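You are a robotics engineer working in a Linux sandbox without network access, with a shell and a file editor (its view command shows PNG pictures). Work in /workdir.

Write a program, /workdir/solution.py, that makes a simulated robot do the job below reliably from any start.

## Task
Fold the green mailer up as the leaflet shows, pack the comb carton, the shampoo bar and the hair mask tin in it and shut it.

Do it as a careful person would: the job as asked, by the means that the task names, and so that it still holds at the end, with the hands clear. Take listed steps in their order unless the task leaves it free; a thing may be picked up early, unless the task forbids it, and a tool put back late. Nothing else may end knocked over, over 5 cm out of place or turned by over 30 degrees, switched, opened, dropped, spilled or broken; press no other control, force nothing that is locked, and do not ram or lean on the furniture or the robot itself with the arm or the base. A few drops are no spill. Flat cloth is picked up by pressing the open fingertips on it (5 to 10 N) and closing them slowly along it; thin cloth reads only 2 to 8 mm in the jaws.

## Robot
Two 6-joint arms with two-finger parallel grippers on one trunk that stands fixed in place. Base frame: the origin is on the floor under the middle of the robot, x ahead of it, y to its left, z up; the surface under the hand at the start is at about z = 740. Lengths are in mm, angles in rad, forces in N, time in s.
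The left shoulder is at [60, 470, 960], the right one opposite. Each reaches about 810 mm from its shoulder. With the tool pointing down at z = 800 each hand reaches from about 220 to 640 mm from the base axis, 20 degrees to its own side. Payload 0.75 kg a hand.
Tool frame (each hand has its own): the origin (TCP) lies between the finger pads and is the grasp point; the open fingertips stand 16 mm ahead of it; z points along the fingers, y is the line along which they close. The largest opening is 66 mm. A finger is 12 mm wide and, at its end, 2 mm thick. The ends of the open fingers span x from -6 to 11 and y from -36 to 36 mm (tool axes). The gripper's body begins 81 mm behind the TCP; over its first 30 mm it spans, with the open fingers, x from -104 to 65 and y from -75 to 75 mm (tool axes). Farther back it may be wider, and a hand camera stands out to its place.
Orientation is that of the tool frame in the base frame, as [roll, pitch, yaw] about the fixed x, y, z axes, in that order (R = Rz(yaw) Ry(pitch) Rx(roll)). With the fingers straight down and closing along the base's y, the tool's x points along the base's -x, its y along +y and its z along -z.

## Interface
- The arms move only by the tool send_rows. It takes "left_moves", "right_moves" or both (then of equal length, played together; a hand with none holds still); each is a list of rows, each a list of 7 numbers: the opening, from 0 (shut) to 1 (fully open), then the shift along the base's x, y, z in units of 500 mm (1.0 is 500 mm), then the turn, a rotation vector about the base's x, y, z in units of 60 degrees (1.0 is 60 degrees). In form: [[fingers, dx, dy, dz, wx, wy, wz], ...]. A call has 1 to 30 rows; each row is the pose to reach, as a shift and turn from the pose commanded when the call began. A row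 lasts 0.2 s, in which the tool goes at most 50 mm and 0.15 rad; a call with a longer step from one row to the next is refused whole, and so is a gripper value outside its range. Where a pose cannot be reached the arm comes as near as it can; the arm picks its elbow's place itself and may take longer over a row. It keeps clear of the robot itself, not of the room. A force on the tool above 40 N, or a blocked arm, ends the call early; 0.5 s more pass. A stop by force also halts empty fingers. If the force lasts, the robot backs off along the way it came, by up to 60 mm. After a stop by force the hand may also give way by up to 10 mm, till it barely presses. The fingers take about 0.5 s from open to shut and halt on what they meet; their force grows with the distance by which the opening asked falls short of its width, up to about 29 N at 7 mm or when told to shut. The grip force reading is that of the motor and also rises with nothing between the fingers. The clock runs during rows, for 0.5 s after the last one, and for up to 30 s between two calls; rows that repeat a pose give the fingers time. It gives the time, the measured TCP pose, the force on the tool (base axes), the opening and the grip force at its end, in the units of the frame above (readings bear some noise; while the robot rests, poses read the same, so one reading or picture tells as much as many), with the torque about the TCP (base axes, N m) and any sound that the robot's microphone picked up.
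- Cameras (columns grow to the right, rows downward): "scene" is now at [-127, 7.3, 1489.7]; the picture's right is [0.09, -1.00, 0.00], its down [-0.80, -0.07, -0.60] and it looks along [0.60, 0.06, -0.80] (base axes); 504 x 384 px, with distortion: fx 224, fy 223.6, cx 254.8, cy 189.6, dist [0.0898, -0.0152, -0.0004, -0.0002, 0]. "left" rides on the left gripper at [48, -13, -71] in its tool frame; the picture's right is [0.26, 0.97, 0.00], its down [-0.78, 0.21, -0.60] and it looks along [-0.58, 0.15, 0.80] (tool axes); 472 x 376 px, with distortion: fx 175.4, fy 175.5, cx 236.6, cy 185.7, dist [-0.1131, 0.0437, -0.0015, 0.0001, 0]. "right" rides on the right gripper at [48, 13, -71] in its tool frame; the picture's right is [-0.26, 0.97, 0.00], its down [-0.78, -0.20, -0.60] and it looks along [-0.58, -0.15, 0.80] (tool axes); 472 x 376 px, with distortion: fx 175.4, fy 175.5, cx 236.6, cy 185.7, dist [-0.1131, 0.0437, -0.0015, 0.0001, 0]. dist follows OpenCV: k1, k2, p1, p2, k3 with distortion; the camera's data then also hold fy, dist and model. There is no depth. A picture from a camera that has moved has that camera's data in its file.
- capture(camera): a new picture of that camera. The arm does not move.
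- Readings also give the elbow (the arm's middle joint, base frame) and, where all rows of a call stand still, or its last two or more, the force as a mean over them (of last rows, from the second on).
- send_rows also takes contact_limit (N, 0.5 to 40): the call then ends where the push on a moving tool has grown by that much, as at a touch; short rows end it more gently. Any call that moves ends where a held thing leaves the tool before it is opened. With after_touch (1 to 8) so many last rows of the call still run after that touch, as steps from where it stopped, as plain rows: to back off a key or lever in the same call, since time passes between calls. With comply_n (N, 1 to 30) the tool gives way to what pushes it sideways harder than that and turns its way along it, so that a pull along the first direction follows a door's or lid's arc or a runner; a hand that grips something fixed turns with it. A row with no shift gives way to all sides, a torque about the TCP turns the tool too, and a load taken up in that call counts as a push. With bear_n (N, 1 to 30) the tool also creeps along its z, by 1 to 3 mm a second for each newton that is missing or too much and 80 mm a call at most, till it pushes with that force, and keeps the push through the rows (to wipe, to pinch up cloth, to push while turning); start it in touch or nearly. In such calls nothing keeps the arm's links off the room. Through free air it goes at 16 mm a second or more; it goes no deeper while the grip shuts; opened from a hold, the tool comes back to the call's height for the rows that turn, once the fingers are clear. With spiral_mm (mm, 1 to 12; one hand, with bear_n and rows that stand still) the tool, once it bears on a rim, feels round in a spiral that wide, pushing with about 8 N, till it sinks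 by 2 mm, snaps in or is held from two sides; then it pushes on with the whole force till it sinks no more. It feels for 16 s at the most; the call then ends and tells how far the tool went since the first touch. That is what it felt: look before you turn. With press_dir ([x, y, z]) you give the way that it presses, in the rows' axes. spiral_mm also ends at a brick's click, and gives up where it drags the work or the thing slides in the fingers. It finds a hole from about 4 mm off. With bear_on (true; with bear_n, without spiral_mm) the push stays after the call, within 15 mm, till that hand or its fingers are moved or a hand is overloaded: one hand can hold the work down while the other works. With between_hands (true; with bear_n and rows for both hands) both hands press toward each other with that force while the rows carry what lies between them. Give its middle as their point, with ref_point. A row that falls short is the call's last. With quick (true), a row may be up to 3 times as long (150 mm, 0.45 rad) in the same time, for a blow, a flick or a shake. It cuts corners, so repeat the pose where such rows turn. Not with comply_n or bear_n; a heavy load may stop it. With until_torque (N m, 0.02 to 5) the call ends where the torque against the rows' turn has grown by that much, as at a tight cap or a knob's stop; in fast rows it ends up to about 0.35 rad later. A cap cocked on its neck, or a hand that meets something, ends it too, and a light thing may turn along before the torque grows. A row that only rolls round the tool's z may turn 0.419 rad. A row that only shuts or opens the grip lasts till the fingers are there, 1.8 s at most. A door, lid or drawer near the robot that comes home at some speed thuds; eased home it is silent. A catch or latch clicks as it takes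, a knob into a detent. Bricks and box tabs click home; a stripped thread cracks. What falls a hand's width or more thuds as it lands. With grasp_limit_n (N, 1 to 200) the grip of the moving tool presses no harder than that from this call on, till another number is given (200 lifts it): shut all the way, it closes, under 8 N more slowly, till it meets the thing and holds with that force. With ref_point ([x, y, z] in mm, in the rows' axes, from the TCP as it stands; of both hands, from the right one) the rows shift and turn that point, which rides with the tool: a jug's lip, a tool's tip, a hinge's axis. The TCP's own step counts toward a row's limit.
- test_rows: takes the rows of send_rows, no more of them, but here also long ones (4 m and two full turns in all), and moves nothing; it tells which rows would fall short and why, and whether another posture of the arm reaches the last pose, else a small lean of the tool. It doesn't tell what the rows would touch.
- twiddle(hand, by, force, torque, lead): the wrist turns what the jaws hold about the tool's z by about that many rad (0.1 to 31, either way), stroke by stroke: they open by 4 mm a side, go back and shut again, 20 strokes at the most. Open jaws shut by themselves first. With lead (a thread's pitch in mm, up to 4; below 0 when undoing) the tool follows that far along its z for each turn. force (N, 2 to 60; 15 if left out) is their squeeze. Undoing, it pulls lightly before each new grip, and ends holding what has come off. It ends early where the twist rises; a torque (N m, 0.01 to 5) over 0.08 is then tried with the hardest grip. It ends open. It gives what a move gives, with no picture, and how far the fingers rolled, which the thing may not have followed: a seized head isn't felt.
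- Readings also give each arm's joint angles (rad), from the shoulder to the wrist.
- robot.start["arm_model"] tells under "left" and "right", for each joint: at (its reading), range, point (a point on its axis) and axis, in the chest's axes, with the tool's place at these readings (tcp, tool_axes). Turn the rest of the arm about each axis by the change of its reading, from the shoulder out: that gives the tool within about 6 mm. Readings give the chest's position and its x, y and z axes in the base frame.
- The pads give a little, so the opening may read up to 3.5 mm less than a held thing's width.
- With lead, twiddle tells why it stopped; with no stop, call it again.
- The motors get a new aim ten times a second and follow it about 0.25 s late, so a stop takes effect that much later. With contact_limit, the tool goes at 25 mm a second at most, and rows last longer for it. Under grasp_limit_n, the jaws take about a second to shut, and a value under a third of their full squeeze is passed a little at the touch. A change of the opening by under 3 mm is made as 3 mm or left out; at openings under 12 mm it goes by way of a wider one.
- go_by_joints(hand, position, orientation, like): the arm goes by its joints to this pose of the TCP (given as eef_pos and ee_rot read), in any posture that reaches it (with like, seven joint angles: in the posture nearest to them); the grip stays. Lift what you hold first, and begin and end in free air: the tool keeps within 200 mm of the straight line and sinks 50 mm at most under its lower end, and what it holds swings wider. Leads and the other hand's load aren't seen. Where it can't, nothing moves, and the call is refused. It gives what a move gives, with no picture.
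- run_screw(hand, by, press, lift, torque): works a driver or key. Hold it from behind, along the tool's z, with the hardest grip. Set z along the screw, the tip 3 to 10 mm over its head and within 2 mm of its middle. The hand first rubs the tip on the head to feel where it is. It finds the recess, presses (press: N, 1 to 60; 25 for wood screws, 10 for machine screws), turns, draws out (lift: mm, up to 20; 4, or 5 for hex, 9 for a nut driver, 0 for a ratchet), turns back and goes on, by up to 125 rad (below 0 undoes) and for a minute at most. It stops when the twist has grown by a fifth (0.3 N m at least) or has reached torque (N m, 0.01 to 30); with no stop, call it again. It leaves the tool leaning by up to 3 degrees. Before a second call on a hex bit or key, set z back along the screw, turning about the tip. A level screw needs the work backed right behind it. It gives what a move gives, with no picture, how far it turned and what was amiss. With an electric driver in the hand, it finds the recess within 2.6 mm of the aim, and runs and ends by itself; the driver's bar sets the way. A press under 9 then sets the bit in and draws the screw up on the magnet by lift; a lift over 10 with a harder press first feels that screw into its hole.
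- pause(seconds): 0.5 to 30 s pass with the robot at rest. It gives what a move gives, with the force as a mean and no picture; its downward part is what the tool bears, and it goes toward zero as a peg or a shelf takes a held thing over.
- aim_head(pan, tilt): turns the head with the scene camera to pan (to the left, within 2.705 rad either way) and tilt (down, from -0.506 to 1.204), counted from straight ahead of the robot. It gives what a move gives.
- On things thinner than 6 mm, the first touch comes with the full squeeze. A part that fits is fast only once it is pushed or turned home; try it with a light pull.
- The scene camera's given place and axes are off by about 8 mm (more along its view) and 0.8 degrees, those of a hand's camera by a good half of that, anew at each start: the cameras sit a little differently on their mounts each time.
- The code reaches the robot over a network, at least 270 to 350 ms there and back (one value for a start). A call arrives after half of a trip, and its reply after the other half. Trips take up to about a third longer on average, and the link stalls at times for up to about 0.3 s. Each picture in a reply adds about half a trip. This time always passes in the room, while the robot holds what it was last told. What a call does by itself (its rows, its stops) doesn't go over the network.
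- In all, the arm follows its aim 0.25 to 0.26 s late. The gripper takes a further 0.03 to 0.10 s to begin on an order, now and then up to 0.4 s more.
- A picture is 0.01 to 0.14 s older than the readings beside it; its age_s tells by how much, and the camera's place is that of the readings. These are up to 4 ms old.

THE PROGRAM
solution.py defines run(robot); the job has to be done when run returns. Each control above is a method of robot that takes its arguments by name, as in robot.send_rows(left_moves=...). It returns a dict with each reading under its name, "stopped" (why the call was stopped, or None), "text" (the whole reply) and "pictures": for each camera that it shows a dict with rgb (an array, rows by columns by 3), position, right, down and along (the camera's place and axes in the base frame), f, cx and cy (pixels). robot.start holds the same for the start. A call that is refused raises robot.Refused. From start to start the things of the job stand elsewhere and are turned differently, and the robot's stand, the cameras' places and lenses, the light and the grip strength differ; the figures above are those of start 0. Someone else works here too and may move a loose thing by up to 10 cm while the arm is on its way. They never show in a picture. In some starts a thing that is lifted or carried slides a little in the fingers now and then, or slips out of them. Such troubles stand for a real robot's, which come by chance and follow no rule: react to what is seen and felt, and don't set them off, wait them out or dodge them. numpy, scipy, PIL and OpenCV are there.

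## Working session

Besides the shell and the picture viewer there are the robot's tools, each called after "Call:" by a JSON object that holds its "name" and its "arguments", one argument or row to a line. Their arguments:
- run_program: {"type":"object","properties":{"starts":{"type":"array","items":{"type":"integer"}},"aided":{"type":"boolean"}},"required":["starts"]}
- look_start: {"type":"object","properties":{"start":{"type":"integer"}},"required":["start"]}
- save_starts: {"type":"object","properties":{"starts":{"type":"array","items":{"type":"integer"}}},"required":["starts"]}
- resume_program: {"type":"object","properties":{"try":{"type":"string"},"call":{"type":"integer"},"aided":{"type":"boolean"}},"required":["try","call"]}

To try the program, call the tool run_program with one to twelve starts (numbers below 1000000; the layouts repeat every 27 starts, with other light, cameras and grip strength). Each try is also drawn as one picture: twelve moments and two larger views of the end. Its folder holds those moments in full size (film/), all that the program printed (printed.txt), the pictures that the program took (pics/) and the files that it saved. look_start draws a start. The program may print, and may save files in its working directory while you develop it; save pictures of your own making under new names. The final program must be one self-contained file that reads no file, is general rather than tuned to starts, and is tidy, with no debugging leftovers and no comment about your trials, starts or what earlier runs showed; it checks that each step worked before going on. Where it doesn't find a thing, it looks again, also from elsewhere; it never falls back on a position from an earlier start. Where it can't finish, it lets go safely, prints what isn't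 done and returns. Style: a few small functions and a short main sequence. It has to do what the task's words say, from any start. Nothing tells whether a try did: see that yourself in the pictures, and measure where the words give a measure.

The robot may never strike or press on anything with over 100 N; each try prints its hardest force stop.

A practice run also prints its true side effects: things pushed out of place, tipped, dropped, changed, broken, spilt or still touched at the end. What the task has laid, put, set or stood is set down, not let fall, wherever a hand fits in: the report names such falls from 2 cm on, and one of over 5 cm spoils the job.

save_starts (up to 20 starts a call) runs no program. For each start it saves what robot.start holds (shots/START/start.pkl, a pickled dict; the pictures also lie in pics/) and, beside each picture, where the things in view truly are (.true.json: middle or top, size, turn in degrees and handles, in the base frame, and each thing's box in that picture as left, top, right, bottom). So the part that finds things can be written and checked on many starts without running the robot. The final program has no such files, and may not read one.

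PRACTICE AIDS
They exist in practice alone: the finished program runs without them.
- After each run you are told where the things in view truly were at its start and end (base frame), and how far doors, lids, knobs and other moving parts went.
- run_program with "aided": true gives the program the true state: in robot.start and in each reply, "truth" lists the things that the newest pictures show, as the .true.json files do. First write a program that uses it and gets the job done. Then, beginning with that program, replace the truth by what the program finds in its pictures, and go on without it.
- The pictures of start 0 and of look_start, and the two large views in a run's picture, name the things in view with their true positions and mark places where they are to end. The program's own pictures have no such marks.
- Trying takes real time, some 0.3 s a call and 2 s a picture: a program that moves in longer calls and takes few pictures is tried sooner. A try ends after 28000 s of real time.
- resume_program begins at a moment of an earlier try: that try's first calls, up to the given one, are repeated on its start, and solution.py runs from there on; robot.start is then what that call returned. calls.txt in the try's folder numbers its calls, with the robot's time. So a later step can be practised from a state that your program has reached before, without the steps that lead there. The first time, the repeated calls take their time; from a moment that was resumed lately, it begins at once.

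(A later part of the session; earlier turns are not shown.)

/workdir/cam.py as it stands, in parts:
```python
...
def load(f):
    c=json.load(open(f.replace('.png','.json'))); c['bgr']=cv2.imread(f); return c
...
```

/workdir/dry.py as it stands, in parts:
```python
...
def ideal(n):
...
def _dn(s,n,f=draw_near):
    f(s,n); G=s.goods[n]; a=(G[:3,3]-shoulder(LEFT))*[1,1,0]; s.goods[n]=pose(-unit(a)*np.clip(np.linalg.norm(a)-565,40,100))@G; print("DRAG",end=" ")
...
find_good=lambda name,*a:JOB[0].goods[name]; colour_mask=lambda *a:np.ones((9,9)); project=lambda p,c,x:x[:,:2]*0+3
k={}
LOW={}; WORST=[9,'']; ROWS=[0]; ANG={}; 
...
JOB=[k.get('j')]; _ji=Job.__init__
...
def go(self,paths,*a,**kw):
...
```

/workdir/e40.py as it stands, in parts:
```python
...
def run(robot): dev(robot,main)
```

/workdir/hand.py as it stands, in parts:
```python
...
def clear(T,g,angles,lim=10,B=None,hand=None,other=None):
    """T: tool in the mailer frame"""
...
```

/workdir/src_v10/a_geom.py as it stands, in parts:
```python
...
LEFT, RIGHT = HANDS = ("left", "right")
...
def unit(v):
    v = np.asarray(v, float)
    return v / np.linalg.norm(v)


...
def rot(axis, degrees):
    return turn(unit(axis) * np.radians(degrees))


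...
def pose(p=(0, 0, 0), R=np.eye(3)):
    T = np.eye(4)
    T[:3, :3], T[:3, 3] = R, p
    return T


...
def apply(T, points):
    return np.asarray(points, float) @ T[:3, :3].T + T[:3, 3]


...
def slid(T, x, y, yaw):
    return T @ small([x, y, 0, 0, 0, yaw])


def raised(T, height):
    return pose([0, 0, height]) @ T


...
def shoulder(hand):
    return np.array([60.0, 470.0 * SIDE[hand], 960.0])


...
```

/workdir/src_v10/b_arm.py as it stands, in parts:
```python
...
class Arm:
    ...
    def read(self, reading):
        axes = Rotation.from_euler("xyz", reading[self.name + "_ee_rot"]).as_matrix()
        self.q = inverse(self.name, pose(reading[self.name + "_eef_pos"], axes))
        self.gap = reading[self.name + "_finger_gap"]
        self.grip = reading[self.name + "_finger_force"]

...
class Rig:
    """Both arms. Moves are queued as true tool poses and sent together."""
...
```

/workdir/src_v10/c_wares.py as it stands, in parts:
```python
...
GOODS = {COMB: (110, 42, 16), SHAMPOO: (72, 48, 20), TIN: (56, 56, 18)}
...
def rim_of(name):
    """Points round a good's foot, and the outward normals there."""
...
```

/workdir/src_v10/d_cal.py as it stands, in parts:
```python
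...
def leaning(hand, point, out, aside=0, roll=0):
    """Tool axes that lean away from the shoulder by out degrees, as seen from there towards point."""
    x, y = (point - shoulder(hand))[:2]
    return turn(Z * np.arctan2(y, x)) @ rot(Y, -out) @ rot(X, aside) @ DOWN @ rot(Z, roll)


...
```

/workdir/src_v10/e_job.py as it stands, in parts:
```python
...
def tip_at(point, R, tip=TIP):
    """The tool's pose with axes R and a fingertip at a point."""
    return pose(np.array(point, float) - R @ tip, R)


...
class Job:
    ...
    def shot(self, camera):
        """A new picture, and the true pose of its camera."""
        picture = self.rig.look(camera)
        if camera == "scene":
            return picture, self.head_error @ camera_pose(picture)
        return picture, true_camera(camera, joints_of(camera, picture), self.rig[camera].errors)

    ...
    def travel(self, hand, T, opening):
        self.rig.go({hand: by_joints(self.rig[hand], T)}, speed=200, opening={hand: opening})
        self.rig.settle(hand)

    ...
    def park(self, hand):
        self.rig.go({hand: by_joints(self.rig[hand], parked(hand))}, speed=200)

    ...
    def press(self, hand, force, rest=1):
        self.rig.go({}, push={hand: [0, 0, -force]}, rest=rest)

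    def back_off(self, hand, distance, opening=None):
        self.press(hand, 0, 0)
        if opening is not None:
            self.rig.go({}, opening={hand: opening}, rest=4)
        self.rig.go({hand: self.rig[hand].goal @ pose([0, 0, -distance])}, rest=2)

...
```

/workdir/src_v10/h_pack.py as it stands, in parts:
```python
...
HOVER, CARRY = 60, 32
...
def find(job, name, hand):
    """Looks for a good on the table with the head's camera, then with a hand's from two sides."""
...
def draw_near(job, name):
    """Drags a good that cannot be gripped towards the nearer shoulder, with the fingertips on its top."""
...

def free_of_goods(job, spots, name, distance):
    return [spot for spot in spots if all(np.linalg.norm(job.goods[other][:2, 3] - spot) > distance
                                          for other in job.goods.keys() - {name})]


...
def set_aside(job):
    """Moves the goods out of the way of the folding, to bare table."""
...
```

```bash
cd /workdir; cat src/b_arm.py src/c_wares.py; cat build.sh; cat e40.py; cat mc.py; ls runs | tail -15
```

```text
# ------------------------------------------------------------------ motion

CAMERA = {h: pose([48, -13 * s, -71], frame([-0.576, 0.153 * s, 0.803], [0.256 * s, 0.967, 0]))
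          for h, s in SIDE.items()}
ERROR_SPREAD = np.array([1, 1, 1, 4, 2, 3] + [6] * 3 + [0.5] * 3 + [3] * 3 + [0.3] * 3, float)
OPEN = 66.0
STIFFNESS = np.degrees([4500, 4500, 4500, 2000, 2000, 2000])
TIP = np.array([2.5, 0, 16])
WORK = pose([330, 0, TABLE])


def true_tool(hand, q, errors):
    """Where the tool truly is at read joint angles, given the joint and stand errors."""
    return WORK @ small(errors[6:12]) @ inv(WORK) @ forward(hand, q + np.radians(errors[:6]))


def true_camera(hand, q, errors):
    return true_tool(hand, q, errors) @ CAMERA[hand] @ small(errors[12:])


def sag_and_friction(q):
    """By how much (rad) each joint hangs behind its command, and how wide its dead band is."""
    elbow = 306 * np.sin(q[1] + 0.196)
    load = 0.0078 * elbow + 0.0123 * (elbow + 300 * np.sin(q[1] + q[2]))
    return (np.radians([0, 0.19 * load, 0.27, 0, 0, 0]),
            np.radians([0.15, 0.35 + 0.11 * load, 0.42, 0.15, 0.22, 0.22]))


class Arm:
    """One arm: its calibration, where it is meant to be, and what it was last told."""

    def __init__(self, name, reading):
        self.name = name
        self.errors = np.zeros(18)
        self.read(reading)
        self.aim = self.q.copy()
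        self.sent = forward(name, self.q)
        self.opening = OPEN
        self.push = np.zeros(3)

    def read(self, reading):
        axes = Rotation.from_euler("xyz", reading[self.name + "_ee_rot"]).as_matrix()
        self.q = inverse(self.name, pose(reading[self.name + "_eef_pos"], axes))
        self.gap = reading[self.name + "_finger_gap"]
        self.grip = reading[self.name + "_finger_force"]

    def joints(self, T):
        """The joint readings at which the tool truly stands at T."""
        stand = WORK @ small(self.errors[6:12]) @ inv(WORK)
        return inverse(self.name, inv(stand) @ T) - np.radians(self.errors[:6])

    @property
    def goal(self):
        return true_tool(self.name, self.aim, self.errors)

    @property
    def height(self):
        """How far above the table the fingertips have got to."""
        return apply(true_tool(self.name, self.q, self.errors), TIP)[2] - TABLE

    def give(self, q, push):
        """By how much the joints have to be led for the fingertips to push with a force."""
        if not push.any():
            return np.zeros(6)
        tips = np.array([apply(forward(self.name, q + e), TIP) for e in np.eye(7, 6) * 1e-4])
        return (tips[:6] - tips[6]) / 1e-4 @ push / STIFFNESS

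    def commands(self, start, rows):
        """Poses to command for queued rows: each joint is led by its sag, its friction and the push."""
        at, lead, poses = start, np.zeros(6), []
        for q, _, push in rows:
            sag, friction = sag_and_friction(q)
            q = q + self.give(q, push)
            moving = abs(q - at) > 0.0012
            lead, at = np.where(moving, np.sign(q - at), lead), np.where(moving, q, at)
            poses.append(forward(self.name, q - sag + lead * friction))
        return poses


class Rig:
    """Both arms. Moves are queued as true tool poses and sent together."""

    def __init__(self, robot):
        self.robot = robot
        self.arms = {h: Arm(h, robot.start) for h in HANDS}
        self.queue, self.origin, self.reply = [], None, robot.start
        self.heard = ""
        self.gains = {camera: white_balance(picture) for camera, picture in robot.start["pictures"].items()}

    def __getitem__(self, hand):
        return self.arms[hand]

    def take(self, reply):
        self.reply = reply
        self.heard += "".join(line for line in reply["text"].splitlines() if line.startswith("heard"))
        for arm in self.arms.values():
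            arm.read(reply)

    def place(self, hand, T):
        """Commands a pose outright; rows can only shift what was commanded before. False if it was stopped."""
        try:
            self.take(self.robot.go_by_joints(
                hand=hand, position=T[:3, 3].tolist(), like=self.reply[hand + "_joint angles"],
                orientation=Rotation.from_matrix(T[:3, :3]).as_euler("xyz").tolist()))
        except self.robot.Refused:
            self[hand].sent = forward(hand, self[hand].q)
            return True
        self[hand].sent = T
        return not self.reply["stopped"]

    def command(self, poses):
        """Commands both hands anew, as is needed after any stop."""
        require(any(all(self.place(hand, poses[hand]) for hand in HANDS) for _ in range(4)), "an arm is blocked")

    def go(self, paths, speed=120, opening=None, push=None, rest=0):
        """Queues a move. A path is a pose, reached straight, or a function of 0..1 that gives poses."""
        if not self.queue:
            self.origin = {h: self[h].aim + self[h].give(self[h].aim, self[h].push) for h in HANDS}
        tracks, cost = {}, np.zeros(24)
        for hand, path in paths.items():
            if not callable(path):
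                path = lambda u, A=self[hand].goal, B=path: between(A, B, u)
            poses = [self[hand].goal] + [path(u) for u in np.arange(1, 25) / 24]
            track = np.array([self[hand].aim] + [self[hand].joints(T) for T in poses[1:]])
            if min(map(margin, track[1:])) < -0.08 or abs(np.diff(track, axis=0)).max() > 1:
                raise Failed(f"the {hand} hand cannot reach {poses[-1][:3, 3].round()}")
            steps = np.array([diff(A, B) for A, B in zip(poses, poses[1:])])
            cost = np.max([cost, np.linalg.norm(steps[:, :3], axis=1) / (0.2 * speed),
                           np.linalg.norm(steps[:, 3:], axis=1) / min(5.0, 0.08 * speed),
                           abs(np.diff(track, axis=0)).max(1) / 0.2], axis=0)
            tracks[hand] = track
        for hand, width in (opening or {}).items():
            self[hand].opening = width
        for hand, force in (push or {}).items():
            self[hand].push = np.array(force, float)
        time = np.r_[0, np.cumsum(cost + 1e-6)]
        for t in np.linspace(0, time[-1], int(time[-1]) + 2)[1:].tolist() + [time[-1]] * rest:
            for hand, track in tracks.items():
                self[hand].aim = np.array([np.interp(t, time, joint) for joint in track.T])
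            self.queue.append({h: (self[h].aim, self[h].opening, self[h].push) for h in HANDS})

    def run(self, **options):
        """Sends what is queued. After a bump the hands go on, gently at first; the third one ends it."""
        queue, self.queue = self.queue, []
        if not queue:
            return
        poses = {h: self[h].commands(self.origin[h], [row[h] for row in queue]) for h in HANDS}
        rows, bumps = [{h: (row[h][1], poses[h][i]) for h in HANDS} for i, row in enumerate(queue)], 0
        while rows:
            rows = self.divided(rows, 48)
            done, stop = self.send(rows[:30], options)
            rows, bumps = rows[done:], bumps + bool(stop)
            if "passed its limit" in stop and bumps < 3:
                rows = self.divided(rows[:1], 4) + rows[1:]
            elif stop:
                for arm in (self[h] for h in HANDS if f"{h} hand" in stop):
                    arm.aim, arm.push = arm.q.copy(), np.zeros(3)
                raise Stopped(stop.partition(";")[0])

    def divided(self, rows, step):
        """The rows, with more of them between those that lie over a step (mm) apart."""
        result = [{h: (0, self[h].sent) for h in HANDS}]
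        for row in rows:
            last = result[-1]
            steps = np.array([diff(last[h][1], row[h][1]) for h in HANDS]).reshape(2, 2, 3)
            parts = int((np.linalg.norm(steps, axis=2) / [step, step / 6]).max()) + 1
            result += [{h: (row[h][0], between(last[h][1], row[h][1], (k + 1) / parts)) for h in HANDS}
                       for k in range(parts)]
        return result[1:]

    def send(self, rows, options):
        """Sends rows. Tells how many of them were done, and what kept a hand from the others."""
        moves = {h + "_moves": [[row[h][0] / OPEN, *diff(self[h].sent, row[h][1]) / [500, 500, 500, 60, 60, 60]]
                                for row in rows] for h in HANDS}
        self.take(self.robot.send_rows(**moves, **options))
        stop, text = self.reply["stopped"] or "", self.reply["text"]
        number = re.search(r"row (\d+)", stop)
        done = max(1, int(number[1]) - 1) if number else len(rows)
        if "left the tool" in stop:
            self.command({h: rows[done - 1][h][1] for h in HANDS})
            return done, ""
        for hand in HANDS:
            self[hand].sent = rows[-1][hand][1]
        short = [float(mm) for mm in re.findall(r"short by ([\d.]+) mm", text)]
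        if stop or short:
            self.command({h: forward(h, self[h].q - sag_and_friction(self[h].q)[0]) for h in HANDS})
        if stop:
            return done - 1, stop
        return done, "a pose was out of reach;" + text if max(short, default=0) > 18 else ""

    def squeeze(self, hand, force):
        """Shuts one hand's jaws with no more than a force; that limit stays till another is given."""
        self.run()
        self[hand].opening = 0
        self.take(self.robot.send_rows(**{hand + "_moves": [[0] * 7] * 7}, grasp_limit_n=force))

    def forget(self):
        """Drops what is queued, and leads both hands on from where they are."""
        self.queue = []
        for arm in self.arms.values():
            arm.aim, arm.push = arm.q.copy(), np.zeros(3)
            arm.opening = 0 if arm.grip > 3 else np.clip(arm.gap, 0, OPEN)

    def settle(self, hand):
        """Lets a free hand come to rest, so that its next move is led from where it truly is."""
        self.go({}, rest=1)
        self.run()
        self[hand].aim = self[hand].q.copy()

    def look(self, camera):
        self.run()
        picture = self.robot.capture(camera=camera)["pictures"][camera]
        return {**picture, "rgb": picture["rgb"] * self.gains[camera]}


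# --------------------------------------------------------------- the goods
# A good's own frame: origin under its middle, x along its length.

COMB, SHAMPOO, TIN = "comb carton", "shampoo bar", "hair mask tin"
GOODS = {COMB: (110, 42, 16), SHAMPOO: (72, 48, 20), TIN: (56, 56, 18)}
# The least and most redness, yellowness and lightness, beside the table's wood.
COLOURS = {COMB: ([-0.2, 0.33, -1.5], [0.25, 9, 9]), SHAMPOO: ([0.17, -9, -2], [9, -0.17, 9]),
           TIN: ([-0.35, -0.5, -0.45], [-0.1, -0.13, 9]), "wood": ([-0.09, -0.14, -0.7], [0.15, 0.15, 0.4]),
           "glare": ([-0.35, -0.5, 0.3], [9, 9, 9])}


def colour_mask(picture, name):
    colour = colours(picture)
    colour -= wood_colour(colour)
    return np.float32(((colour > COLOURS[name][0]) & (colour < COLOURS[name][1])).all(-1))


def rim_of(name):
    """Points round a good's foot, and the outward normals there."""
    length, width, _ = GOODS[name]
    if name == TIN:
        normals = np.array([rot(Z, angle) @ X for angle in range(0, 360, 10)])
        return normals * (width / 2 - 1), normals
    sides = [(s * n * a / 2 + t * np.cross(Z, n) * b / 2, s * n) for n, a, b in ((X, length, width), (Y, width, length))
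             for s in (-1, 1) for t in np.linspace(-0.75, 0.75, 9)]
    return np.array(sides).transpose(1, 0, 2)


def find_good(name, picture, camera, middle=(430, -260), span=(300, 700), foot=TABLE):
    """The pose of a good that stands at the height foot, within span of middle; or None."""
    mask, (points, normals), height = colour_mask(picture, name), rim_of(name), GOODS[name][2]
    cells = grid(*(np.arange(m - s, m + s, 6.0) for m, s in zip(middle, span)), [foot + height])
    cells = cells[sample(cv2.blur(mask, (5, 5)), project(picture, camera, cells)) > 0.2]
    if not len(cells):
        return None
    if name != TIN:
        mask = np.maximum(mask, 0.85 * colour_mask(picture, "glare"))
    mask = cv2.GaussianBlur(mask, (0, 0), 1)

    def scores(tried, inset):
        axes = Rotation.from_rotvec(np.radians(tried[:, 2:]) * Z).as_matrix().transpose(0, 2, 1)
        rim, out = points @ axes + np.c_[tried[:, :2], 0 * tried[:, 2] + foot][:, None], normals @ axes
        rim[..., 2] += height * ((np.sum(out * (camera[:3, 3] - rim), -1) < 0) | (name == TIN))
        inside, outside = (sample(mask, project(picture, camera, rim + d * out), d > 0) for d in (-inset, inset))
        return np.mean(inside * (1 - outside), axis=1)

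    turning = name != TIN
    tried = np.array([[x, y, yaw] for x, y, _ in cells for yaw in range(0, 1 + 170 * turning, 15)])
    best = tried[scores(tried, 7).argmax()]
    for step, inset in ((2, 4), (0.7, 2), (0.3, 1.5)):
        tried = best + step * grid(range(-3, 4), range(-3, 4), np.arange(-3 * turning, 3 * turning + 1) * 1.5)
        best = tried[scores(tried, inset).argmax()]
    return pose([*best[:2], foot], rot(Z, best[2])) if scores(best[None], 6)[0] > 0.6 else None
#!/bin/bash
cat src/*.py dev.py "$@" > solution.py
cat src/*.py dev.py > lib.py
def main(rig,j=None):
    j=j or newjob(rig)
    for name,step in STEPS[globals().get('FROM',0):]: step(j)
    if not DRY: j.note('end','scene',LEFT,RIGHT)
def run(robot): dev(robot,main)
# mc.py N : least joint margins per function, with random calibration errors and a mailer that lies a little off
import sys,glob,pickle,json
N=int(sys.argv[1]); sys.argv=['dry.py','e40.py','L']
s=open('dry.py').read(); exec(s[:s.index("if sys.argv[2]=='L'")])
Rig.go=_go0; rng=np.random.default_rng(1); RES={}
def run0(self,**o):
    self.queue=[]
    for h in HANDS: self[h].q=self[h].aim.copy()
Rig.run=run0; tell=lambda *a,**k:None; say=lambda *a:None
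def caller():
    f=sys._getframe(2)
    while f.f_code.co_name in('travel','hover','trace','park','back_off','watch','carry','tilt'): f=f.f_back
    return '%s:%d'%(f.f_code.co_name,f.f_lineno)
M=[9,None]
def margin(q):
    m=_margin(q)
    if sys._getframe(1).f_code.co_name=='go':
        if m<M[0]: M[:]=m,q
        return 1
    return m
def go(self,paths,*a,**k):
    M[:]=9,None; c=caller()
    try: _go0(self,paths,*a,**k)
    except Failed: M[0]=-1
    if M[1] is not None: RES.setdefault(c+' '+''.join(h[0] for h in paths),[]).append(tuple(M))
Rig.go=go
def loc(self,*a):
    if not hasattr(self,'nom') or apart(self.box,self.last)>15: self.nom=self.box
    self.box=self.last=slid(self.nom,*(rng.normal(size=3)*[7,7,3.5])) if rng.random()<0.5 else self.box
Job.locate=loc
for i in range(N):
    k=ideal(i%27); j=k['j']; JOB[0]=j
    for h in HANDS: j.rig[h].errors=rng.normal(size=18)*ERROR_SPREAD*np.r_[[.7]*6,[.5]*12]
    j.goods={g:flat(*sp,rng.uniform(0,180)) for g,sp in zip(GOODS,[(350,-770),(350,-640),(480,-640)])}; j.bare=STORE
    try:
        for name,step in STEPS[1:]: step(j)
    except Failed as e: print(i,e)
for c,v in RES.items():
    m=np.array([x[0] for x in v])
    if m.min()<0.08: print(c,'n',len(m),'bad',(m<0.02).sum(),'min %.2f med %.2f'%(m.min(),np.median(m)),np.degrees(v[m.argmin()][1]).astype(int))
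133_start340
134_start340
135_start340
136_start340
137_start340
138_start346
138_start347
138_start348
138_start349
138_start350
138_start351
138_start352
138_start353
138_start354
138_start367
```

```bash
cd /workdir; cat dry.py; cat src/d_cal.py; grep -n "draw_near" -r src dev.py *.py | grep -v final_v | head
```

```text
# dry.py exp.py [RUN CALL]: plays an experiment on an ideal robot and reports the least clearances
import sys,pickle,glob,io
src=''.join(open(f).read() for f in sorted(glob.glob('src/*.py'))+['dev.py',sys.argv[1]]); open('/tmp/dry_src.py','w').write(src); exec(compile(src,'/tmp/dry_src.py','exec'))
h=open('hand.py').read(); exec(h[h.index('def boxpts'):])
from scipy.spatial import cKDTree
DRY=True; require=lambda *a:None
import json
def ideal(n):
    d={}
    for f in glob.glob(f'shots/{n}/pics/*.true.json'):
        t=json.load(open(f)); d.update({x['name']:x for x in (t if isinstance(t,list) else t.get('things',t))})
    class R: start=pickle.load(open(f'shots/{n}/start.pkl','rb'))
    rig=Rig(R); j=Job.__new__(Job); j.rig=rig; j.angles={}; P=lambda t:flat(*t['centre'][:2],t['yaw'])
    for h in HANDS: rig[h].q=rig[h].aim=inverse(h,parked(h))
    j.box=P(d['green mailer']); j.goods={g:P(d[g]) for g in GOODS if g in d}; j.head_error=np.eye(4)
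    return dict(rig=rig,j=j)
def _dn(s,n,f=draw_near):
    f(s,n); G=s.goods[n]; a=(G[:3,3]-shoulder(LEFT))*[1,1,0]; s.goods[n]=pose(-unit(a)*np.clip(np.linalg.norm(a)-565,40,100))@G; print("DRAG",end=" ")
draw_near=_dn; Rig.squeeze=lambda s,h,f:setattr(s[h],'opening',0)
find=lambda s,n,h:None; holds=lambda s,h,n:True; Job.shot=lambda s,c:(None,None)
find_good=lambda name,*a:JOB[0].goods[name]; colour_mask=lambda *a:np.ones((9,9)); project=lambda p,c,x:x[:,:2]*0+3
k={}
LOW={}; WORST=[9,'']; ROWS=[0]; ANG={}; 
def dry_run(self,**o):
    q,self.queue=self.queue,[]; ROWS[0]+=len(q)
    for row in q:
        P={}
        for h in HANDS:
            T=true_tool(h,row[h][0],self[h].errors); H=handpts(row[h][1]); p=P[h]=apply(T,np.vstack(list(H.values()))); m=(p[:,2]>780)&(p[:,2]<850)
            for n,v in ((h[0]+'.margin',_margin(row[h][0])*100),(h[0]+'.plat',p[m,0].min(initial=999)),(h[0]+'.far',-p[:,0].max()),(h[0]+'.low',apply(T,np.vstack([H[k] for k in('rail','mount','cam')]))[:,2].min()-740)): LOW[n]=min(LOW.get(n,1e9),v)
            if _margin(row[h][0])<min(.15,WORST[0]): WORST[:]=_margin(row[h][0]),h[0]+str(np.degrees(row[h][0]).astype(int))
        LOW['hh']=min(LOW.get('hh',1e9),cKDTree(P[LEFT]).query(P[RIGHT][::3])[0].min())
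    for h in HANDS: self[h].q=self[h].aim.copy()
Rig.run=dry_run; Rig.look=lambda s,c:s.run()
_margin=margin
JOB=[k.get('j')]; _ji=Job.__init__
def ji(s,*a): _ji(s,*a); JOB[0]=s
Job.__init__=ji; _go=Rig.go; HIT={}
def go(self,paths,*a,**kw):
    n0=len(self.queue); _go(self,paths,*a,**kw); j=JOB[0]
    if j is None: return
    for h in HANDS:
        if h not in paths: continue
        if not globals().get('NOHIT'):
          for c in [c for row in self.queue[n0:][::-2] for c in clear(inv(j.box)@true_tool(h,row[h][0],self[h].errors),self[h].opening,j.angles,lim=10) if not c.startswith('fing') or not any(w in c for w in('ear','outer','top','inner'))]:
            n,v=c.rsplit(' ',1); 
            if h in paths and len(paths)==1: HIT[h[0]+'.'+n]=min(HIT.get(h[0]+'.'+n,99),int(v))
Rig.go=go
def tell(rig,label='',cams=(),B=None):
    rig.run(); bad={k:int(v) for k,v in LOW.items() if v<{'margin':5,'plat':195,'far':-700,'low':20,'hh':30}[k.split('.')[-1]]}
    bad.update(HIT); HIT.clear()
    if bad: print('%5.0fs'%(ROWS[0]*.2),label,bad,WORST[1])
    WORST[:]=9,''
    LOW.clear()
def keep(rig,**k): tell(rig,'keep')
say=lambda *a: print(*a) if not str(a[0]).startswith('  ') else None
if sys.argv[2]=='L': KS=[(n,lambda n=n:ideal(n)) for n in map(int,sys.argv[3:] or range(27))]
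else: KS=[(0,lambda:_U(io.BytesIO(pickle.load(open(glob.glob(f'runs/{sys.argv[2]}*')[0]+'/states.pkl','rb'))[int(sys.argv[3])])).load())]
for n,f in KS:
    k=f(); JOB[0]=k['j']; ROWS[0]=0
    try: main(**k); tell(k['rig'],'end'); print(n,'rows time %.0f'%(ROWS[0]*.2))
    except Failed as e: print(n,'FAILED',e,traceback.extract_tb(e.__traceback__)[-2].name,traceback.extract_tb(e.__traceback__)[-2].lineno)


# ------------------------------------------------------------- calibration

# Views of the blank: point looked at (mailer's frame), distance, lean outwards, lean aside, roll.
VIEWS = [(0, 40, 300, 5, 0, 0), (0, 0, 210, 25, 30, 30), (0, 60, 200, 25, 25, 100), (0, 100, 230, 25, -5, 150),
         (0, 40, 190, 30, -30, 70), (0, 20, 200, 10, -25, -30), (0, 60, 220, 10, 0, -110)]
HULL = np.array([[0, y, 16] for y in (-36, 36)] + [[-104, y, z] for y in (-25, 25) for z in (-81, -140)]
                + [[x, y, z] for x in (-35, 35) for y in (-75, 75) for z in (-81, -125)] + [[65, 0, -70]])


def leaning(hand, point, out, aside=0, roll=0):
    """Tool axes that lean away from the shoulder by out degrees, as seen from there towards point."""
    x, y = (point - shoulder(hand))[:2]
    return turn(Z * np.arctan2(y, x)) @ rot(Y, -out) @ rot(X, aside) @ DOWN @ rot(Z, roll)


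def parked(hand):
    point = np.array([340.0, 340.0 * SIDE[hand], 980.0])
    return pose(point, leaning(hand, point, 10))


def view_pose(arm, target, distance, out, aside, roll, floor=TABLE + 50):
    """A pose from which the hand's camera has target in the half of its picture that the fingers leave free."""
    for more in range(0, 60, 5):
        R = leaning(arm.name, target, out + more, aside, roll)
        camera = pose(R=R) @ CAMERA[arm.name]
        T = pose(target - apply(camera, distance * unit([0, -0.4, 1])), R)
        hull = apply(T, HULL)
        T[2, 3] += max(0, floor - hull[:, 2].min(), 880 - hull[hull[:, 0] < 215, 2].min(initial=880))
        q = arm.joints(T)
        if margin(q) > 0.12 and q[2] > 0.9 and hull[:, 0].max() < 630:
            return T
    return None


def by_joints(arm, T):
    """A path to T that is straight in the joints, but does not dip."""
    a, b, errors, height = arm.aim.copy(), arm.joints(T), arm.errors.copy(), arm.goal[2, 3]

    def way(u):
        tool = true_tool(arm.name, a + u * (b - a), errors)
        tool[2, 3] = max(tool[2, 3], mix(height, T[2, 3], u))
        return tool
    return way


def joints_of(hand, picture):
    return inverse(hand, camera_pose(picture) @ inv(CAMERA[hand]))


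class Survey:
    """Finds the arms' errors and the flat blank's pose from the hand cameras' views of the blank."""

    def __init__(self, rig, guess):
        self.rig, self.guess, self.shift, self.views = rig, guess, np.zeros(3), []
        for hand in HANDS:
            rig[hand].errors = np.zeros(18)

    @property
    def blank(self):
        return slid(self.guess, *self.shift)

    def add(self, hand, picture):
        q = joints_of(hand, picture)
        known = sum(view[0] == hand for view in self.views)
        expected = inv(self.blank) @ true_camera(hand, q, self.rig[hand].errors)
        camera, weights, count = blank_from_hand(picture, expected, (9, 7, 5, 3)[min(known, 3)])
        if count < 130:
            return False
        self.views.append((hand, q, camera, weights))
        self.solve()
        return True

    def solve(self):
        def residuals(x):
            errors, blank = dict(zip(HANDS, x[:36].reshape(2, 18) * ERROR_SPREAD)), slid(self.guess, *x[36:])
            return np.concatenate([x[:36], x[36:] / [12, 12, 1]]
                                  + [W @ local(blank @ C, true_camera(h, q, errors[h])) for h, q, C, W in self.views])

        x = descend(residuals, np.concatenate([self.rig[h].errors / ERROR_SPREAD for h in HANDS] + [self.shift]), 4)
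        for hand, errors in zip(HANDS, x[:36].reshape(2, 18)):
            self.rig[hand].errors = errors * ERROR_SPREAD
        self.shift = x[36:]

    def look_round(self, hand):
        """Tells whether enough of the views showed the blank."""
        arm, s, good = self.rig[hand], SIDE[hand], 0
        for x, y, distance, out, aside, roll in VIEWS:
            T = view_pose(arm, apply(self.blank, [x, y, 0]), distance, out, aside * s, roll * s)
            if T is not None:
                self.rig.go({hand: by_joints(arm, T)}, speed=200, rest=1)
                with suppress(Stopped):
                    self.rig.run()
                good += self.add(hand, self.rig.look(hand))
        self.rig.go({hand: by_joints(arm, parked(hand))}, speed=200)
        return good >= 4


def blank_in_scene(rig):
    """The flat blank's pose as the head's camera has it; the head turns if it has to."""
    for pan in (None, -0.5, 0.2):
        if pan is not None:
            rig.robot.aim_head(pan=pan, tilt=0.9)
        picture = rig.look("scene")
        blank = search_mailer(picture, camera_pose(picture), {}, flat(340, -130, -90), 220, 64)
        if blank is not None:
            return blank
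    raise Failed("the flat mailer was not found")


def calibrate(rig):
    """Calibrates the arms. Gives the blank's pose and the correction for the head's camera."""
    rig.command({hand: parked(hand) for hand in HANDS})
    rig.forget()
    rig.robot.aim_head(pan=-0.22, tilt=0.9)
    after = blank_in_scene(rig)
    for _ in range(3):
        survey = Survey(rig, after)
        seen = survey.look_round(RIGHT) and survey.look_round(LEFT)
        after = blank_in_scene(rig)
        if seen and apart(after, survey.guess) < 7:
            return survey.blank, survey.blank @ inv(after)
    raise Failed("the hands' cameras could not be calibrated on the flat mailer")
src/h_pack.py:135:def draw_near(job, name):
src/h_pack.py:172:        draw_near(job, name)
dry.py:17:def _dn(s,n,f=draw_near):
dry.py:19:draw_near=_dn; Rig.squeeze=lambda s,h,f:setattr(s[h],'opening',0)
lib.py:1414:def draw_near(job, name):
lib.py:1451:        draw_near(job, name)
solution.py:1414:def draw_near(job, name):
solution.py:1451:        draw_near(job, name)
```

```bash
cd /workdir; ls shots | head -50; ls shots/0 shots/0/pics; cat shots/0/pics/*scene.true.json | head -80; cat runs/138_start350/printed.txt; ls runs/138_start350
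```

```text
0
1
10
11
12
13
14
15
16
17
18
19
2
20
21
22
23
24
25
26
3
4
5
6
7
8
9
shots/0:
pics
start.pkl

shots/0/pics:
000_left.json
000_left.png
000_left.true.json
000_right.json
000_right.png
000_right.true.json
000_scene.json
000_scene.png
000_scene.true.json
{"time_s": 0.0, "things": [{"name": "green mailer", "centre": [324.0, -136.0, 741.0], "size": [186.0, 118.0, 3.0], "yaw": -124.0, "tilt": 0, "foot_top_z": [740.0, 743.0], "box": [274, 190, 335, 239]}, {"name": "comb carton", "centre": [554.0, 147.0, 748.0], "size": [110.0, 42.0, 16.0], "yaw": 94.0, "tilt": 0, "foot_top_z": [740.0, 756.0], "box": [225, 157, 251, 167]}, {"name": "green mailer inside", "top": [327.0, -138.0, 743.0], "size": [142.0, 91.0], "yaw": -124.0}, {"name": "shampoo bar", "centre": [281.0, 210.0, 750.0], "size": [72.0, 48.0, 20.0], "yaw": -85.0, "tilt": 0, "foot_top_z": [740.0, 760.0], "box": [199, 207, 221, 221]}, {"name": "hair mask tin", "centre": [388.0, 187.0, 749.0], "size": [56.0, 56.0, 18.0], "yaw": 57.0, "tilt": 0, "foot_top_z": [740.0, 758.0], "box": [215, 185, 229, 198]}, {"name": "green mailer front wall", "centre": [246.0, -82.0, 741.0], "moves": "turns", "axis": [0.57, 0.82, 0.0], "pivot": [275.0, -102.0, 741.0], "now": 0.0, "shut_open": [90.0, 0.0], "box": [263, 210, 317, 239]}, {"name": "green mailer back wall", "centre": [402.0, -189.0, 741.0], "moves": "turns", "axis": [-0.57, -0.82, 0.0], "pivot": [372.0, -169.0, 741.0], "now": -0.0, "shut_open": [90.0, 0.0], "box": [293, 180, 343, 215]}, {"name": "green mailer left outer wall", "centre": [397.0, -29.0, 741.0], "moves": "turns", "axis": [0.82, -0.57, 0.0], "pivot": [376.0, -59.0, 741.0], "now": -0.0, "shut_open": [90.0, 0.0], "box": [260, 181, 292, 209]}, {"name": "green mailer right outer wall", "centre": [251.0, -242.0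, 741.0], "moves": "turns", "axis": [-0.82, 0.57, 0.0], "pivot": [271.0, -212.0, 741.0], "now": -0.0, "shut_open": [90.0, 0.0], "box": [317, 216, 354, 242]}, {"name": "green mailer left front ear", "centre": [313.0, 13.0, 741.0], "handles": [[327.0, 28.0, 741.0]], "moves": "turns", "axis": [0.82, -0.57, 0.0], "pivot": [296.0, -8.0, 741.0], "now": -0.0, "shut_open": [90.0, 0.0], "box": [256, 203, 274, 222]}, {"name": "green mailer left back ear", "centre": [466.0, -92.0, 741.0], "handles": [[475.0, -73.0, 741.0]], "moves": "turns", "axis": [0.82, -0.57, 0.0], "pivot": [453.0, -115.0, 741.0], "now": 0.0, "shut_open": [90.0, 0.0], "box": [283, 176, 302, 190]}, {"name": "green mailer right front ear", "centre": [181.0, -179.0, 741.0], "handles": [[173.0, -198.0, 741.0]], "moves": "turns", "axis": [-0.82, 0.57, 0.0], "pivot": [194.0, -156.0, 741.0], "now": -0.0, "shut_open": [90.0, 0.0]}, {"name": "green mailer left wall top", "centre": [419.0, 3.0, 741.0], "moves": "turns", "axis": [0.82, -0.57, 0.0], "pivot": [417.0, 0.0, 741.0], "now": 0.0, "shut_open": [90.0, 0.0], "box": [259, 181, 277, 199]}, {"name": "green mailer right back ear", "centre": [335.0, -284.0, 741.0], "handles": [[320.0, -299.0, 741.0]], "moves": "turns", "axis": [-0.82, 0.57, 0.0], "pivot": [351.0, -264.0, 741.0], "now": 0.0, "shut_open": [90.0, 0.0], "box": [334, 204, 355, 223]}, {"name": "green mailer right wall top", "centre": [229.0, -274.0, 741.0], "moves": "turns", "axis": [-0.82, 0.57, 0.0], "pivot": [231.0, -271.0, 741.0], "now": 0.0, "shut_open": [90.0, 0.0], "box": [344, 228, 355, 243]}, {"name": "green mailer lid", "centre": [478.0, -242.0, 741.0], "moves": "turns", "axis": [-0.57, -0.82, 0.0], "pivot": [431.0, -209.0, 741.0], "now": -0.0, "shut_open": [90.0, 0.0], "box": [304, 165, 355, 202]}]}Stopped: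 the shampoo bar was not found. Not done: setting the goods aside, raising the front and back walls, folding the left side, folding the right side, packing the goods, shutting the lid.
calls.txt
film
film.png
pics
printed.txt
solution.py
```

```bash
cd /workdir; cat > p1.py <<'EOF'
from sub import sub
s=open('src/h_pack.py').read()
a=s.index('def draw_near'); b=s.index('def free_of_goods')
new='''def way_inward(job, name):
    """A shift that takes a good away from the table's edges and keeps it off the other goods."""
    place = job.goods[name][:3, 3]
    ways = [np.array([np.clip(row - place[0], -100, 100), side * np.sign(-300 - place[1]), 0])
            for side in (15, 50) for row in (400, 470, 330)]
    room = lambda way: min(np.linalg.norm(job.goods[other][:3, 3] - place - way) for other in job.goods.keys() - {name})
    return max((way for way in ways if np.linalg.norm(way) >= 40), key=lambda way: min(room(way), 130))


def drag(job, name):
    """Drags a good that cannot be gripped towards the table's middle, with the fingertips on its top."""
    rig, hand = job.rig, LEFT if job.goods[name][1, 3] > 0 else RIGHT

    def touch(way, nearer):
        top = apply(job.goods[name], GOODS[name][2] * Z) + way
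        away = (top - shoulder(hand)) * [1, 1, 0]
        lean = np.interp(np.linalg.norm(away) - nearer, [560, 700], [15, 44])
        return tip_at(top - nearer * unit(away), leaning(hand, top, lean))
    job.travel(hand, raised(touch(0, 30), HOVER), 16)
    seen = find_good(name, *job.shot(hand), job.goods[name][:2, 3], (20, 20))
    if seen is not None:
        job.goods[name] = seen
        way = way_inward(job, name)
        rig.go({hand: raised(touch(0, 6), 20)})
        rig.go({hand: touch(0, 6)}, speed=30)
        job.press(hand, 5, 4)
        rig.go({hand: lambda u: touch(u * way, 6)}, speed=40, rest=2)
        job.back_off(hand, HOVER)
    job.park(hand)
    find(job, name, hand)


'''
s=s[:a]+new+s[b:]
s=s.replace('draw_near(job, name)','drag(job, name)')
open('src/h_pack.py','w').write(s)
d=open('dry.py').read()
a=d.index('def _dn'); b=d.index("Rig.squeeze=lambda")
d=d[:a]+'''def _dn(s,n,f=drag):
    w=way_inward(s,n); f(s,n); s.goods[n]=pose(w)@s.goods[n]; print("DRAG",w.round(),end=" ")
drag=_dn; '''+d[b:]
open('dry.py','w').write(d)
EOF
python3 p1.py; cat > dg.py <<'EOF'
# dg.py SEED N: goods moved by up to 10 cm; can set_aside do it?
import sys,glob,pickle,json
SEED,N=int(sys.argv[1]),int(sys.argv[2]); sys.argv=['dry.py','e40.py','L']
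s=open('dry.py').read(); exec(s[:s.index("if sys.argv[2]=='L'")]); NOHIT=True
Rig.go=_go; rng=np.random.default_rng(SEED)
from shapely.geometry import Polygon
EOF
python3 -c "import shapely" ; nproc; python3 - <<'EOF'
import json,glob
for n in range(27):
    d={}
    for f in glob.glob(f'/workdir/shots/{n}/pics/*.true.json'):
        t=json.load(open(f)); d.update({x['name']:x for x in t['things']})
    print(n,[(d[g]['centre'][:2],d[g]['yaw']) for g in ('comb carton','shampoo bar','hair mask tin') if g in d], [k for k in d if not k.startswith('green') and k not in ('comb carton','shampoo bar','hair mask tin')])
EOF
```

```text
2
0 [([554.0, 147.0], 94.0), ([281.0, 210.0], -85.0), ([388.0, 187.0], 57.0)] []
1 [([554.0, 131.0], 8.0), ([320.0, 216.0], -120.0), ([486.0, 237.0], -101.0)] []
2 [([531.0, 133.0], -119.0), ([322.0, 144.0], -71.0), ([403.0, 164.0], -87.0)] []
3 [([564.0, 165.0], 141.0), ([304.0, 251.0], -176.0), ([441.0, 270.0], -106.0)] []
4 [([579.0, 148.0], -115.0), ([340.0, 215.0], 106.0), ([505.0, 260.0], 81.0)] []
5 [([555.0, -45.0], 176.0), ([333.0, 109.0], 79.0), ([502.0, 80.0], 101.0)] []
6 [([405.0, 205.0], -58.0), ([301.0, 190.0], -109.0), ([597.0, 232.0], 55.0)] []
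7 [([603.0, -47.0], 1.0), ([407.0, 65.0], -90.0), ([457.0, -37.0], -37.0)] []
8 [([586.0, 181.0], -138.0), ([316.0, 224.0], 36.0), ([472.0, 227.0], 7.0)] []
9 [([568.0, 249.0], 157.0), ([431.0, 246.0], 174.0), ([485.0, 117.0], -18.0)] []
10 [([444.0, 229.0], -83.0), ([557.0, 222.0], -52.0), ([345.0, 185.0], 160.0)] []
11 [([605.0, 161.0], -67.0), ([366.0, 145.0], -83.0), ([497.0, 172.0], 87.0)] []
12 [([441.0, 167.0], -130.0), ([594.0, 53.0], -111.0), ([321.0, 94.0], -115.0)] []
13 [([544.0, -54.0], 172.0), ([401.0, 115.0], -41.0), ([527.0, 161.0], -67.0)] []
14 [([409.0, 223.0], 167.0), ([312.0, 139.0], -13.0), ([516.0, 129.0], -156.0)] []
15 [([566.0, 238.0], -43.0), ([293.0, 233.0], 2.0), ([386.0, 181.0], -169.0)] []
16 [([424.0, 240.0], -109.0), ([603.0, 223.0], -158.0), ([333.0, 206.0], 160.0)] []
17 [([592.0, 120.0], 5.0), ([332.0, 210.0], -171.0), ([489.0, 219.0], 0.0)] []
18 [([525.0, 113.0], -7.0), ([459.0, 200.0], 132.0), ([367.0, 179.0], 91.0)] []
19 [([595.0, 198.0], -150.0), ([368.0, 247.0], -87.0), ([466.0, 175.0], -77.0)] []
20 [([654.0, 185.0], 158.0), ([408.0, 214.0], -66.0), ([491.0, 164.0], 5.0)] []
21 [([633.0, 69.0], -169.0), ([480.0, 189.0], -168.0), ([510.0, 90.0], -63.0)] []
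22 [([583.0, 125.0], 166.0), ([318.0, 187.0], -94.0), ([464.0, 178.0], 67.0)] []
23 [([572.0, 154.0], -85.0), ([420.0, 163.0], 152.0), ([317.0, 179.0], -165.0)] []
24 [([524.0, -18.0], -133.0), ([303.0, 149.0], -119.0), ([417.0, 211.0], 123.0)] ['mailer leaflet']
25 [([520.0, 200.0], 15.0), ([487.0, 109.0], 158.0), ([364.0, 149.0], 63.0)] []
26 [([565.0, 137.0], 129.0), ([353.0, 166.0], -88.0), ([454.0, 182.0], 131.0)] []Traceback (most recent call last):
  File "<string>", line 1, in <module>
    import shapely
ModuleNotFoundError: No module named 'shapely'
```

```bash
cd /workdir; cat > dg.py <<'EOF'
# dg.py SEED N: goods moved by up to 10 cm; can set_aside do it?
import sys,glob,pickle,json
SEED,N=int(sys.argv[1]),int(sys.argv[2]); sys.argv=['dry.py','e40.py','L']
s=open('dry.py').read(); exec(s[:s.index("if sys.argv[2]=='L'")]); NOHIT=True
Rig.go=_go; rng=np.random.default_rng(SEED)
def outline(j,n): return apply(j.goods[n],rim_of(n)[0])[:,:2]
for i in range(N):
    L=rng.integers(27); k=ideal(L); j=k['j']; JOB[0]=j; n=list(GOODS)[rng.integers(3)]; G=j.goods[n]
    for _ in range(99):
        a=rng.uniform(0,360); j.goods[n]=slid(pose(rng.uniform(60,100)*(rot(Z,a)@X))@G,0,0,rng.uniform(-20,20)); o=outline(j,n)
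        if o[:,0].min()>205 and o[:,1].max()<310 and j.goods[n][0,3]<680 and all(cKDTree(outline(j,m)).query(o)[0].min()>12 and np.linalg.norm(j.goods[m][:2,3]-j.goods[n][:2,3])>55 for m in GOODS if m!=n): break
    print(L,n,j.goods[n][:2,3].round(),end=' '); LOW.clear()
    try: set_aside(j); j.rig.run(); print('ok',{k:int(v) for k,v in LOW.items() if v<{'margin':2,'plat':190,'far':-740,'low':15,'hh':30}[k.split('.')[-1]]},flush=True)
    except Failed as e: print('FAILED',e,traceback.extract_tb(e.__traceback__)[-2].name,traceback.extract_tb(e.__traceback__)[-2].lineno,{m:j.goods[m][:2,3].round().tolist() for m in GOODS},flush=True)
EOF
(timeout 500 python3 dg.py 1 150 > v/dg1.txt 2>&1 &) ; timeout 500 python3 dg.py 2 150 > v/dg2.txt 2>&1; sleep 3; wc -l v/dg?.txt; grep -h -v "ok {}" v/dg?.txt; grep -h DRAG v/dg?.txt | grep "ok {}"
```

```text
  143 v/dg1.txt
  147 v/dg2.txt
  290 total
21 comb carton [676.   1.] FAILED the left hand cannot reach [664.  10. 789.] _go1 1854 {'comb carton': [676.0, 1.0], 'shampoo bar': [440.0, -640.0], 'hair mask tin': [320.0, -640.0]}
0 shampoo bar [255. 149.] DRAG [ 75. -50.   0.] ok {'l.plat': 172}
22 shampoo bar [260. 158.] DRAG [ 70. -15.   0.] ok {'l.plat': 176}
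7 comb carton [659. -19.] DRAG [-100.  -15.    0.] ok {'r.margin': -6}
5 shampoo bar [241. 139.] DRAG [100. -15.   0.] ok {'l.plat': 159}
0 shampoo bar [257. 119.] DRAG [ 73. -50.   0.] ok {'l.plat': 175}
22 shampoo bar [257. 124.] DRAG [ 73. -15.   0.] ok {'l.plat': 174}
6 shampoo bar [240. 214.] DRAG [100. -15.   0.] ok {'l.plat': 156}
21 comb carton [677.   7.] FAILED the left hand cannot reach [665.  16. 789.] _go1 1854 {'comb carton': [677.0, 7.0], 'shampoo bar': [440.0, -640.0], 'hair mask tin': [320.0, -640.0]}
10 hair mask tin [342. 112.] ok {'r.plat': 186}
12 shampoo bar [657.  33.] DRAG [-100.  -15.    0.] DRAG [-100.  -15.    0.] ok {}
12 comb carton [499.  92.] DRAG [-100.  -15.    0.] ok {}
12 comb carton [487. 231.] DRAG [-100.  -15.    0.] ok {}
21 shampoo bar [428. 156.] DRAG [-100.  -15.    0.] ok {}
12 hair mask tin [365.   9.] DRAG [-100.  -15.    0.] ok {}
8 comb carton [616. 122.] DRAG [-100.  -15.    0.] ok {}
19 comb carton [632. 145.] DRAG [-100.  -15.    0.] ok {}
12 comb carton [470. 243.] DRAG [-100.  -15.    0.] ok {}
21 hair mask tin [461.  22.] DRAG [-100.  -15.    0.] ok {}
21 hair mask tin [594. 138.] DRAG [-100.  -50.    0.] ok {}
12 hair mask tin [259. 148.] DRAG [-100.  -15.    0.] ok {}
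2 comb carton [588. 159.] DRAG [-100.  -15.    0.] ok {}
4 shampoo bar [289. 159.] DRAG [-100.  -50.    0.] ok {}
4 hair mask tin [491. 166.] DRAG [-100.  -15.    0.] ok {}
4 hair mask tin [426. 267.] DRAG [-100.  -15.    0.] ok {}
21 hair mask tin [494.   9.] DRAG [-100.  -15.    0.] ok {}
4 hair mask tin [440. 253.] DRAG [-100.  -50.    0.] ok {}
4 hair mask tin [566. 243.] DRAG [-100.  -15.    0.] ok {}
21 hair mask tin [530.  20.] DRAG [-100.  -15.    0.] ok {}
4 comb carton [606.  67.] DRAG [-100.  -15.    0.] ok {}
4 shampoo bar [327. 126.] DRAG [-100.  -50.    0.] ok {}
2 comb carton [608.  72.] DRAG [-100.  -15.    0.] ok {}
4 comb carton [661. 172.] DRAG [-100.  -15.    0.] ok {}
8 comb carton [643. 136.] DRAG [-100.  -15.    0.] DRAG [-100.  -15.    0.] ok {}
12 hair mask tin [240.  66.] DRAG [-100.  -15.    0.] ok {}
12 comb carton [416. 237.] DRAG [-100.  -15.    0.] ok {}
23 comb carton [626. 113.] DRAG [-100.  -15.    0.] ok {}
2 comb carton [589.  95.] DRAG [-100.  -15.    0.] ok {}
17 comb carton [585.  35.] DRAG [-100.  -15.    0.] ok {}
12 comb carton [461. 226.] DRAG [-100.  -15.    0.] ok {}
4 hair mask tin [582. 275.] DRAG [-100.  -15.    0.] ok {}
23 comb carton [656. 120.] DRAG [-100.  -15.    0.] ok {}
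22 comb carton [603.  40.] DRAG [-100.  -15.    0.] ok {}
21 hair mask tin [426.  68.] DRAG [-100.  -15.    0.] ok {}
4 comb carton [664. 109.] DRAG [-100.  -15.    0.] DRAG [-100.  -15.    0.] ok {}
4 shampoo bar [428. 173.] DRAG [-100.  -50.    0.] ok {}
21 hair mask tin [483.   6.] DRAG [-100.  -15.    0.] ok {}
4 hair mask tin [450. 225.] DRAG [-100.  -15.    0.] ok {}
12 comb carton [350. 195.] DRAG [-100.  -15.    0.] ok {}
21 hair mask tin [449. 119.] DRAG [-100.  -15.    0.] ok {}
21 hair mask tin [494.  -6.] DRAG [-100.  -15.    0.] ok {}
12 hair mask tin [282. 157.] DRAG [-100.  -15.    0.] ok {}
21 shampoo bar [402. 224.] DRAG [-100.  -15.    0.] ok {}
17 comb carton [654. 100.] DRAG [-100.  -15.    0.] ok {}
21 shampoo bar [508. 260.] DRAG [-100.  -15.    0.] ok {}
```

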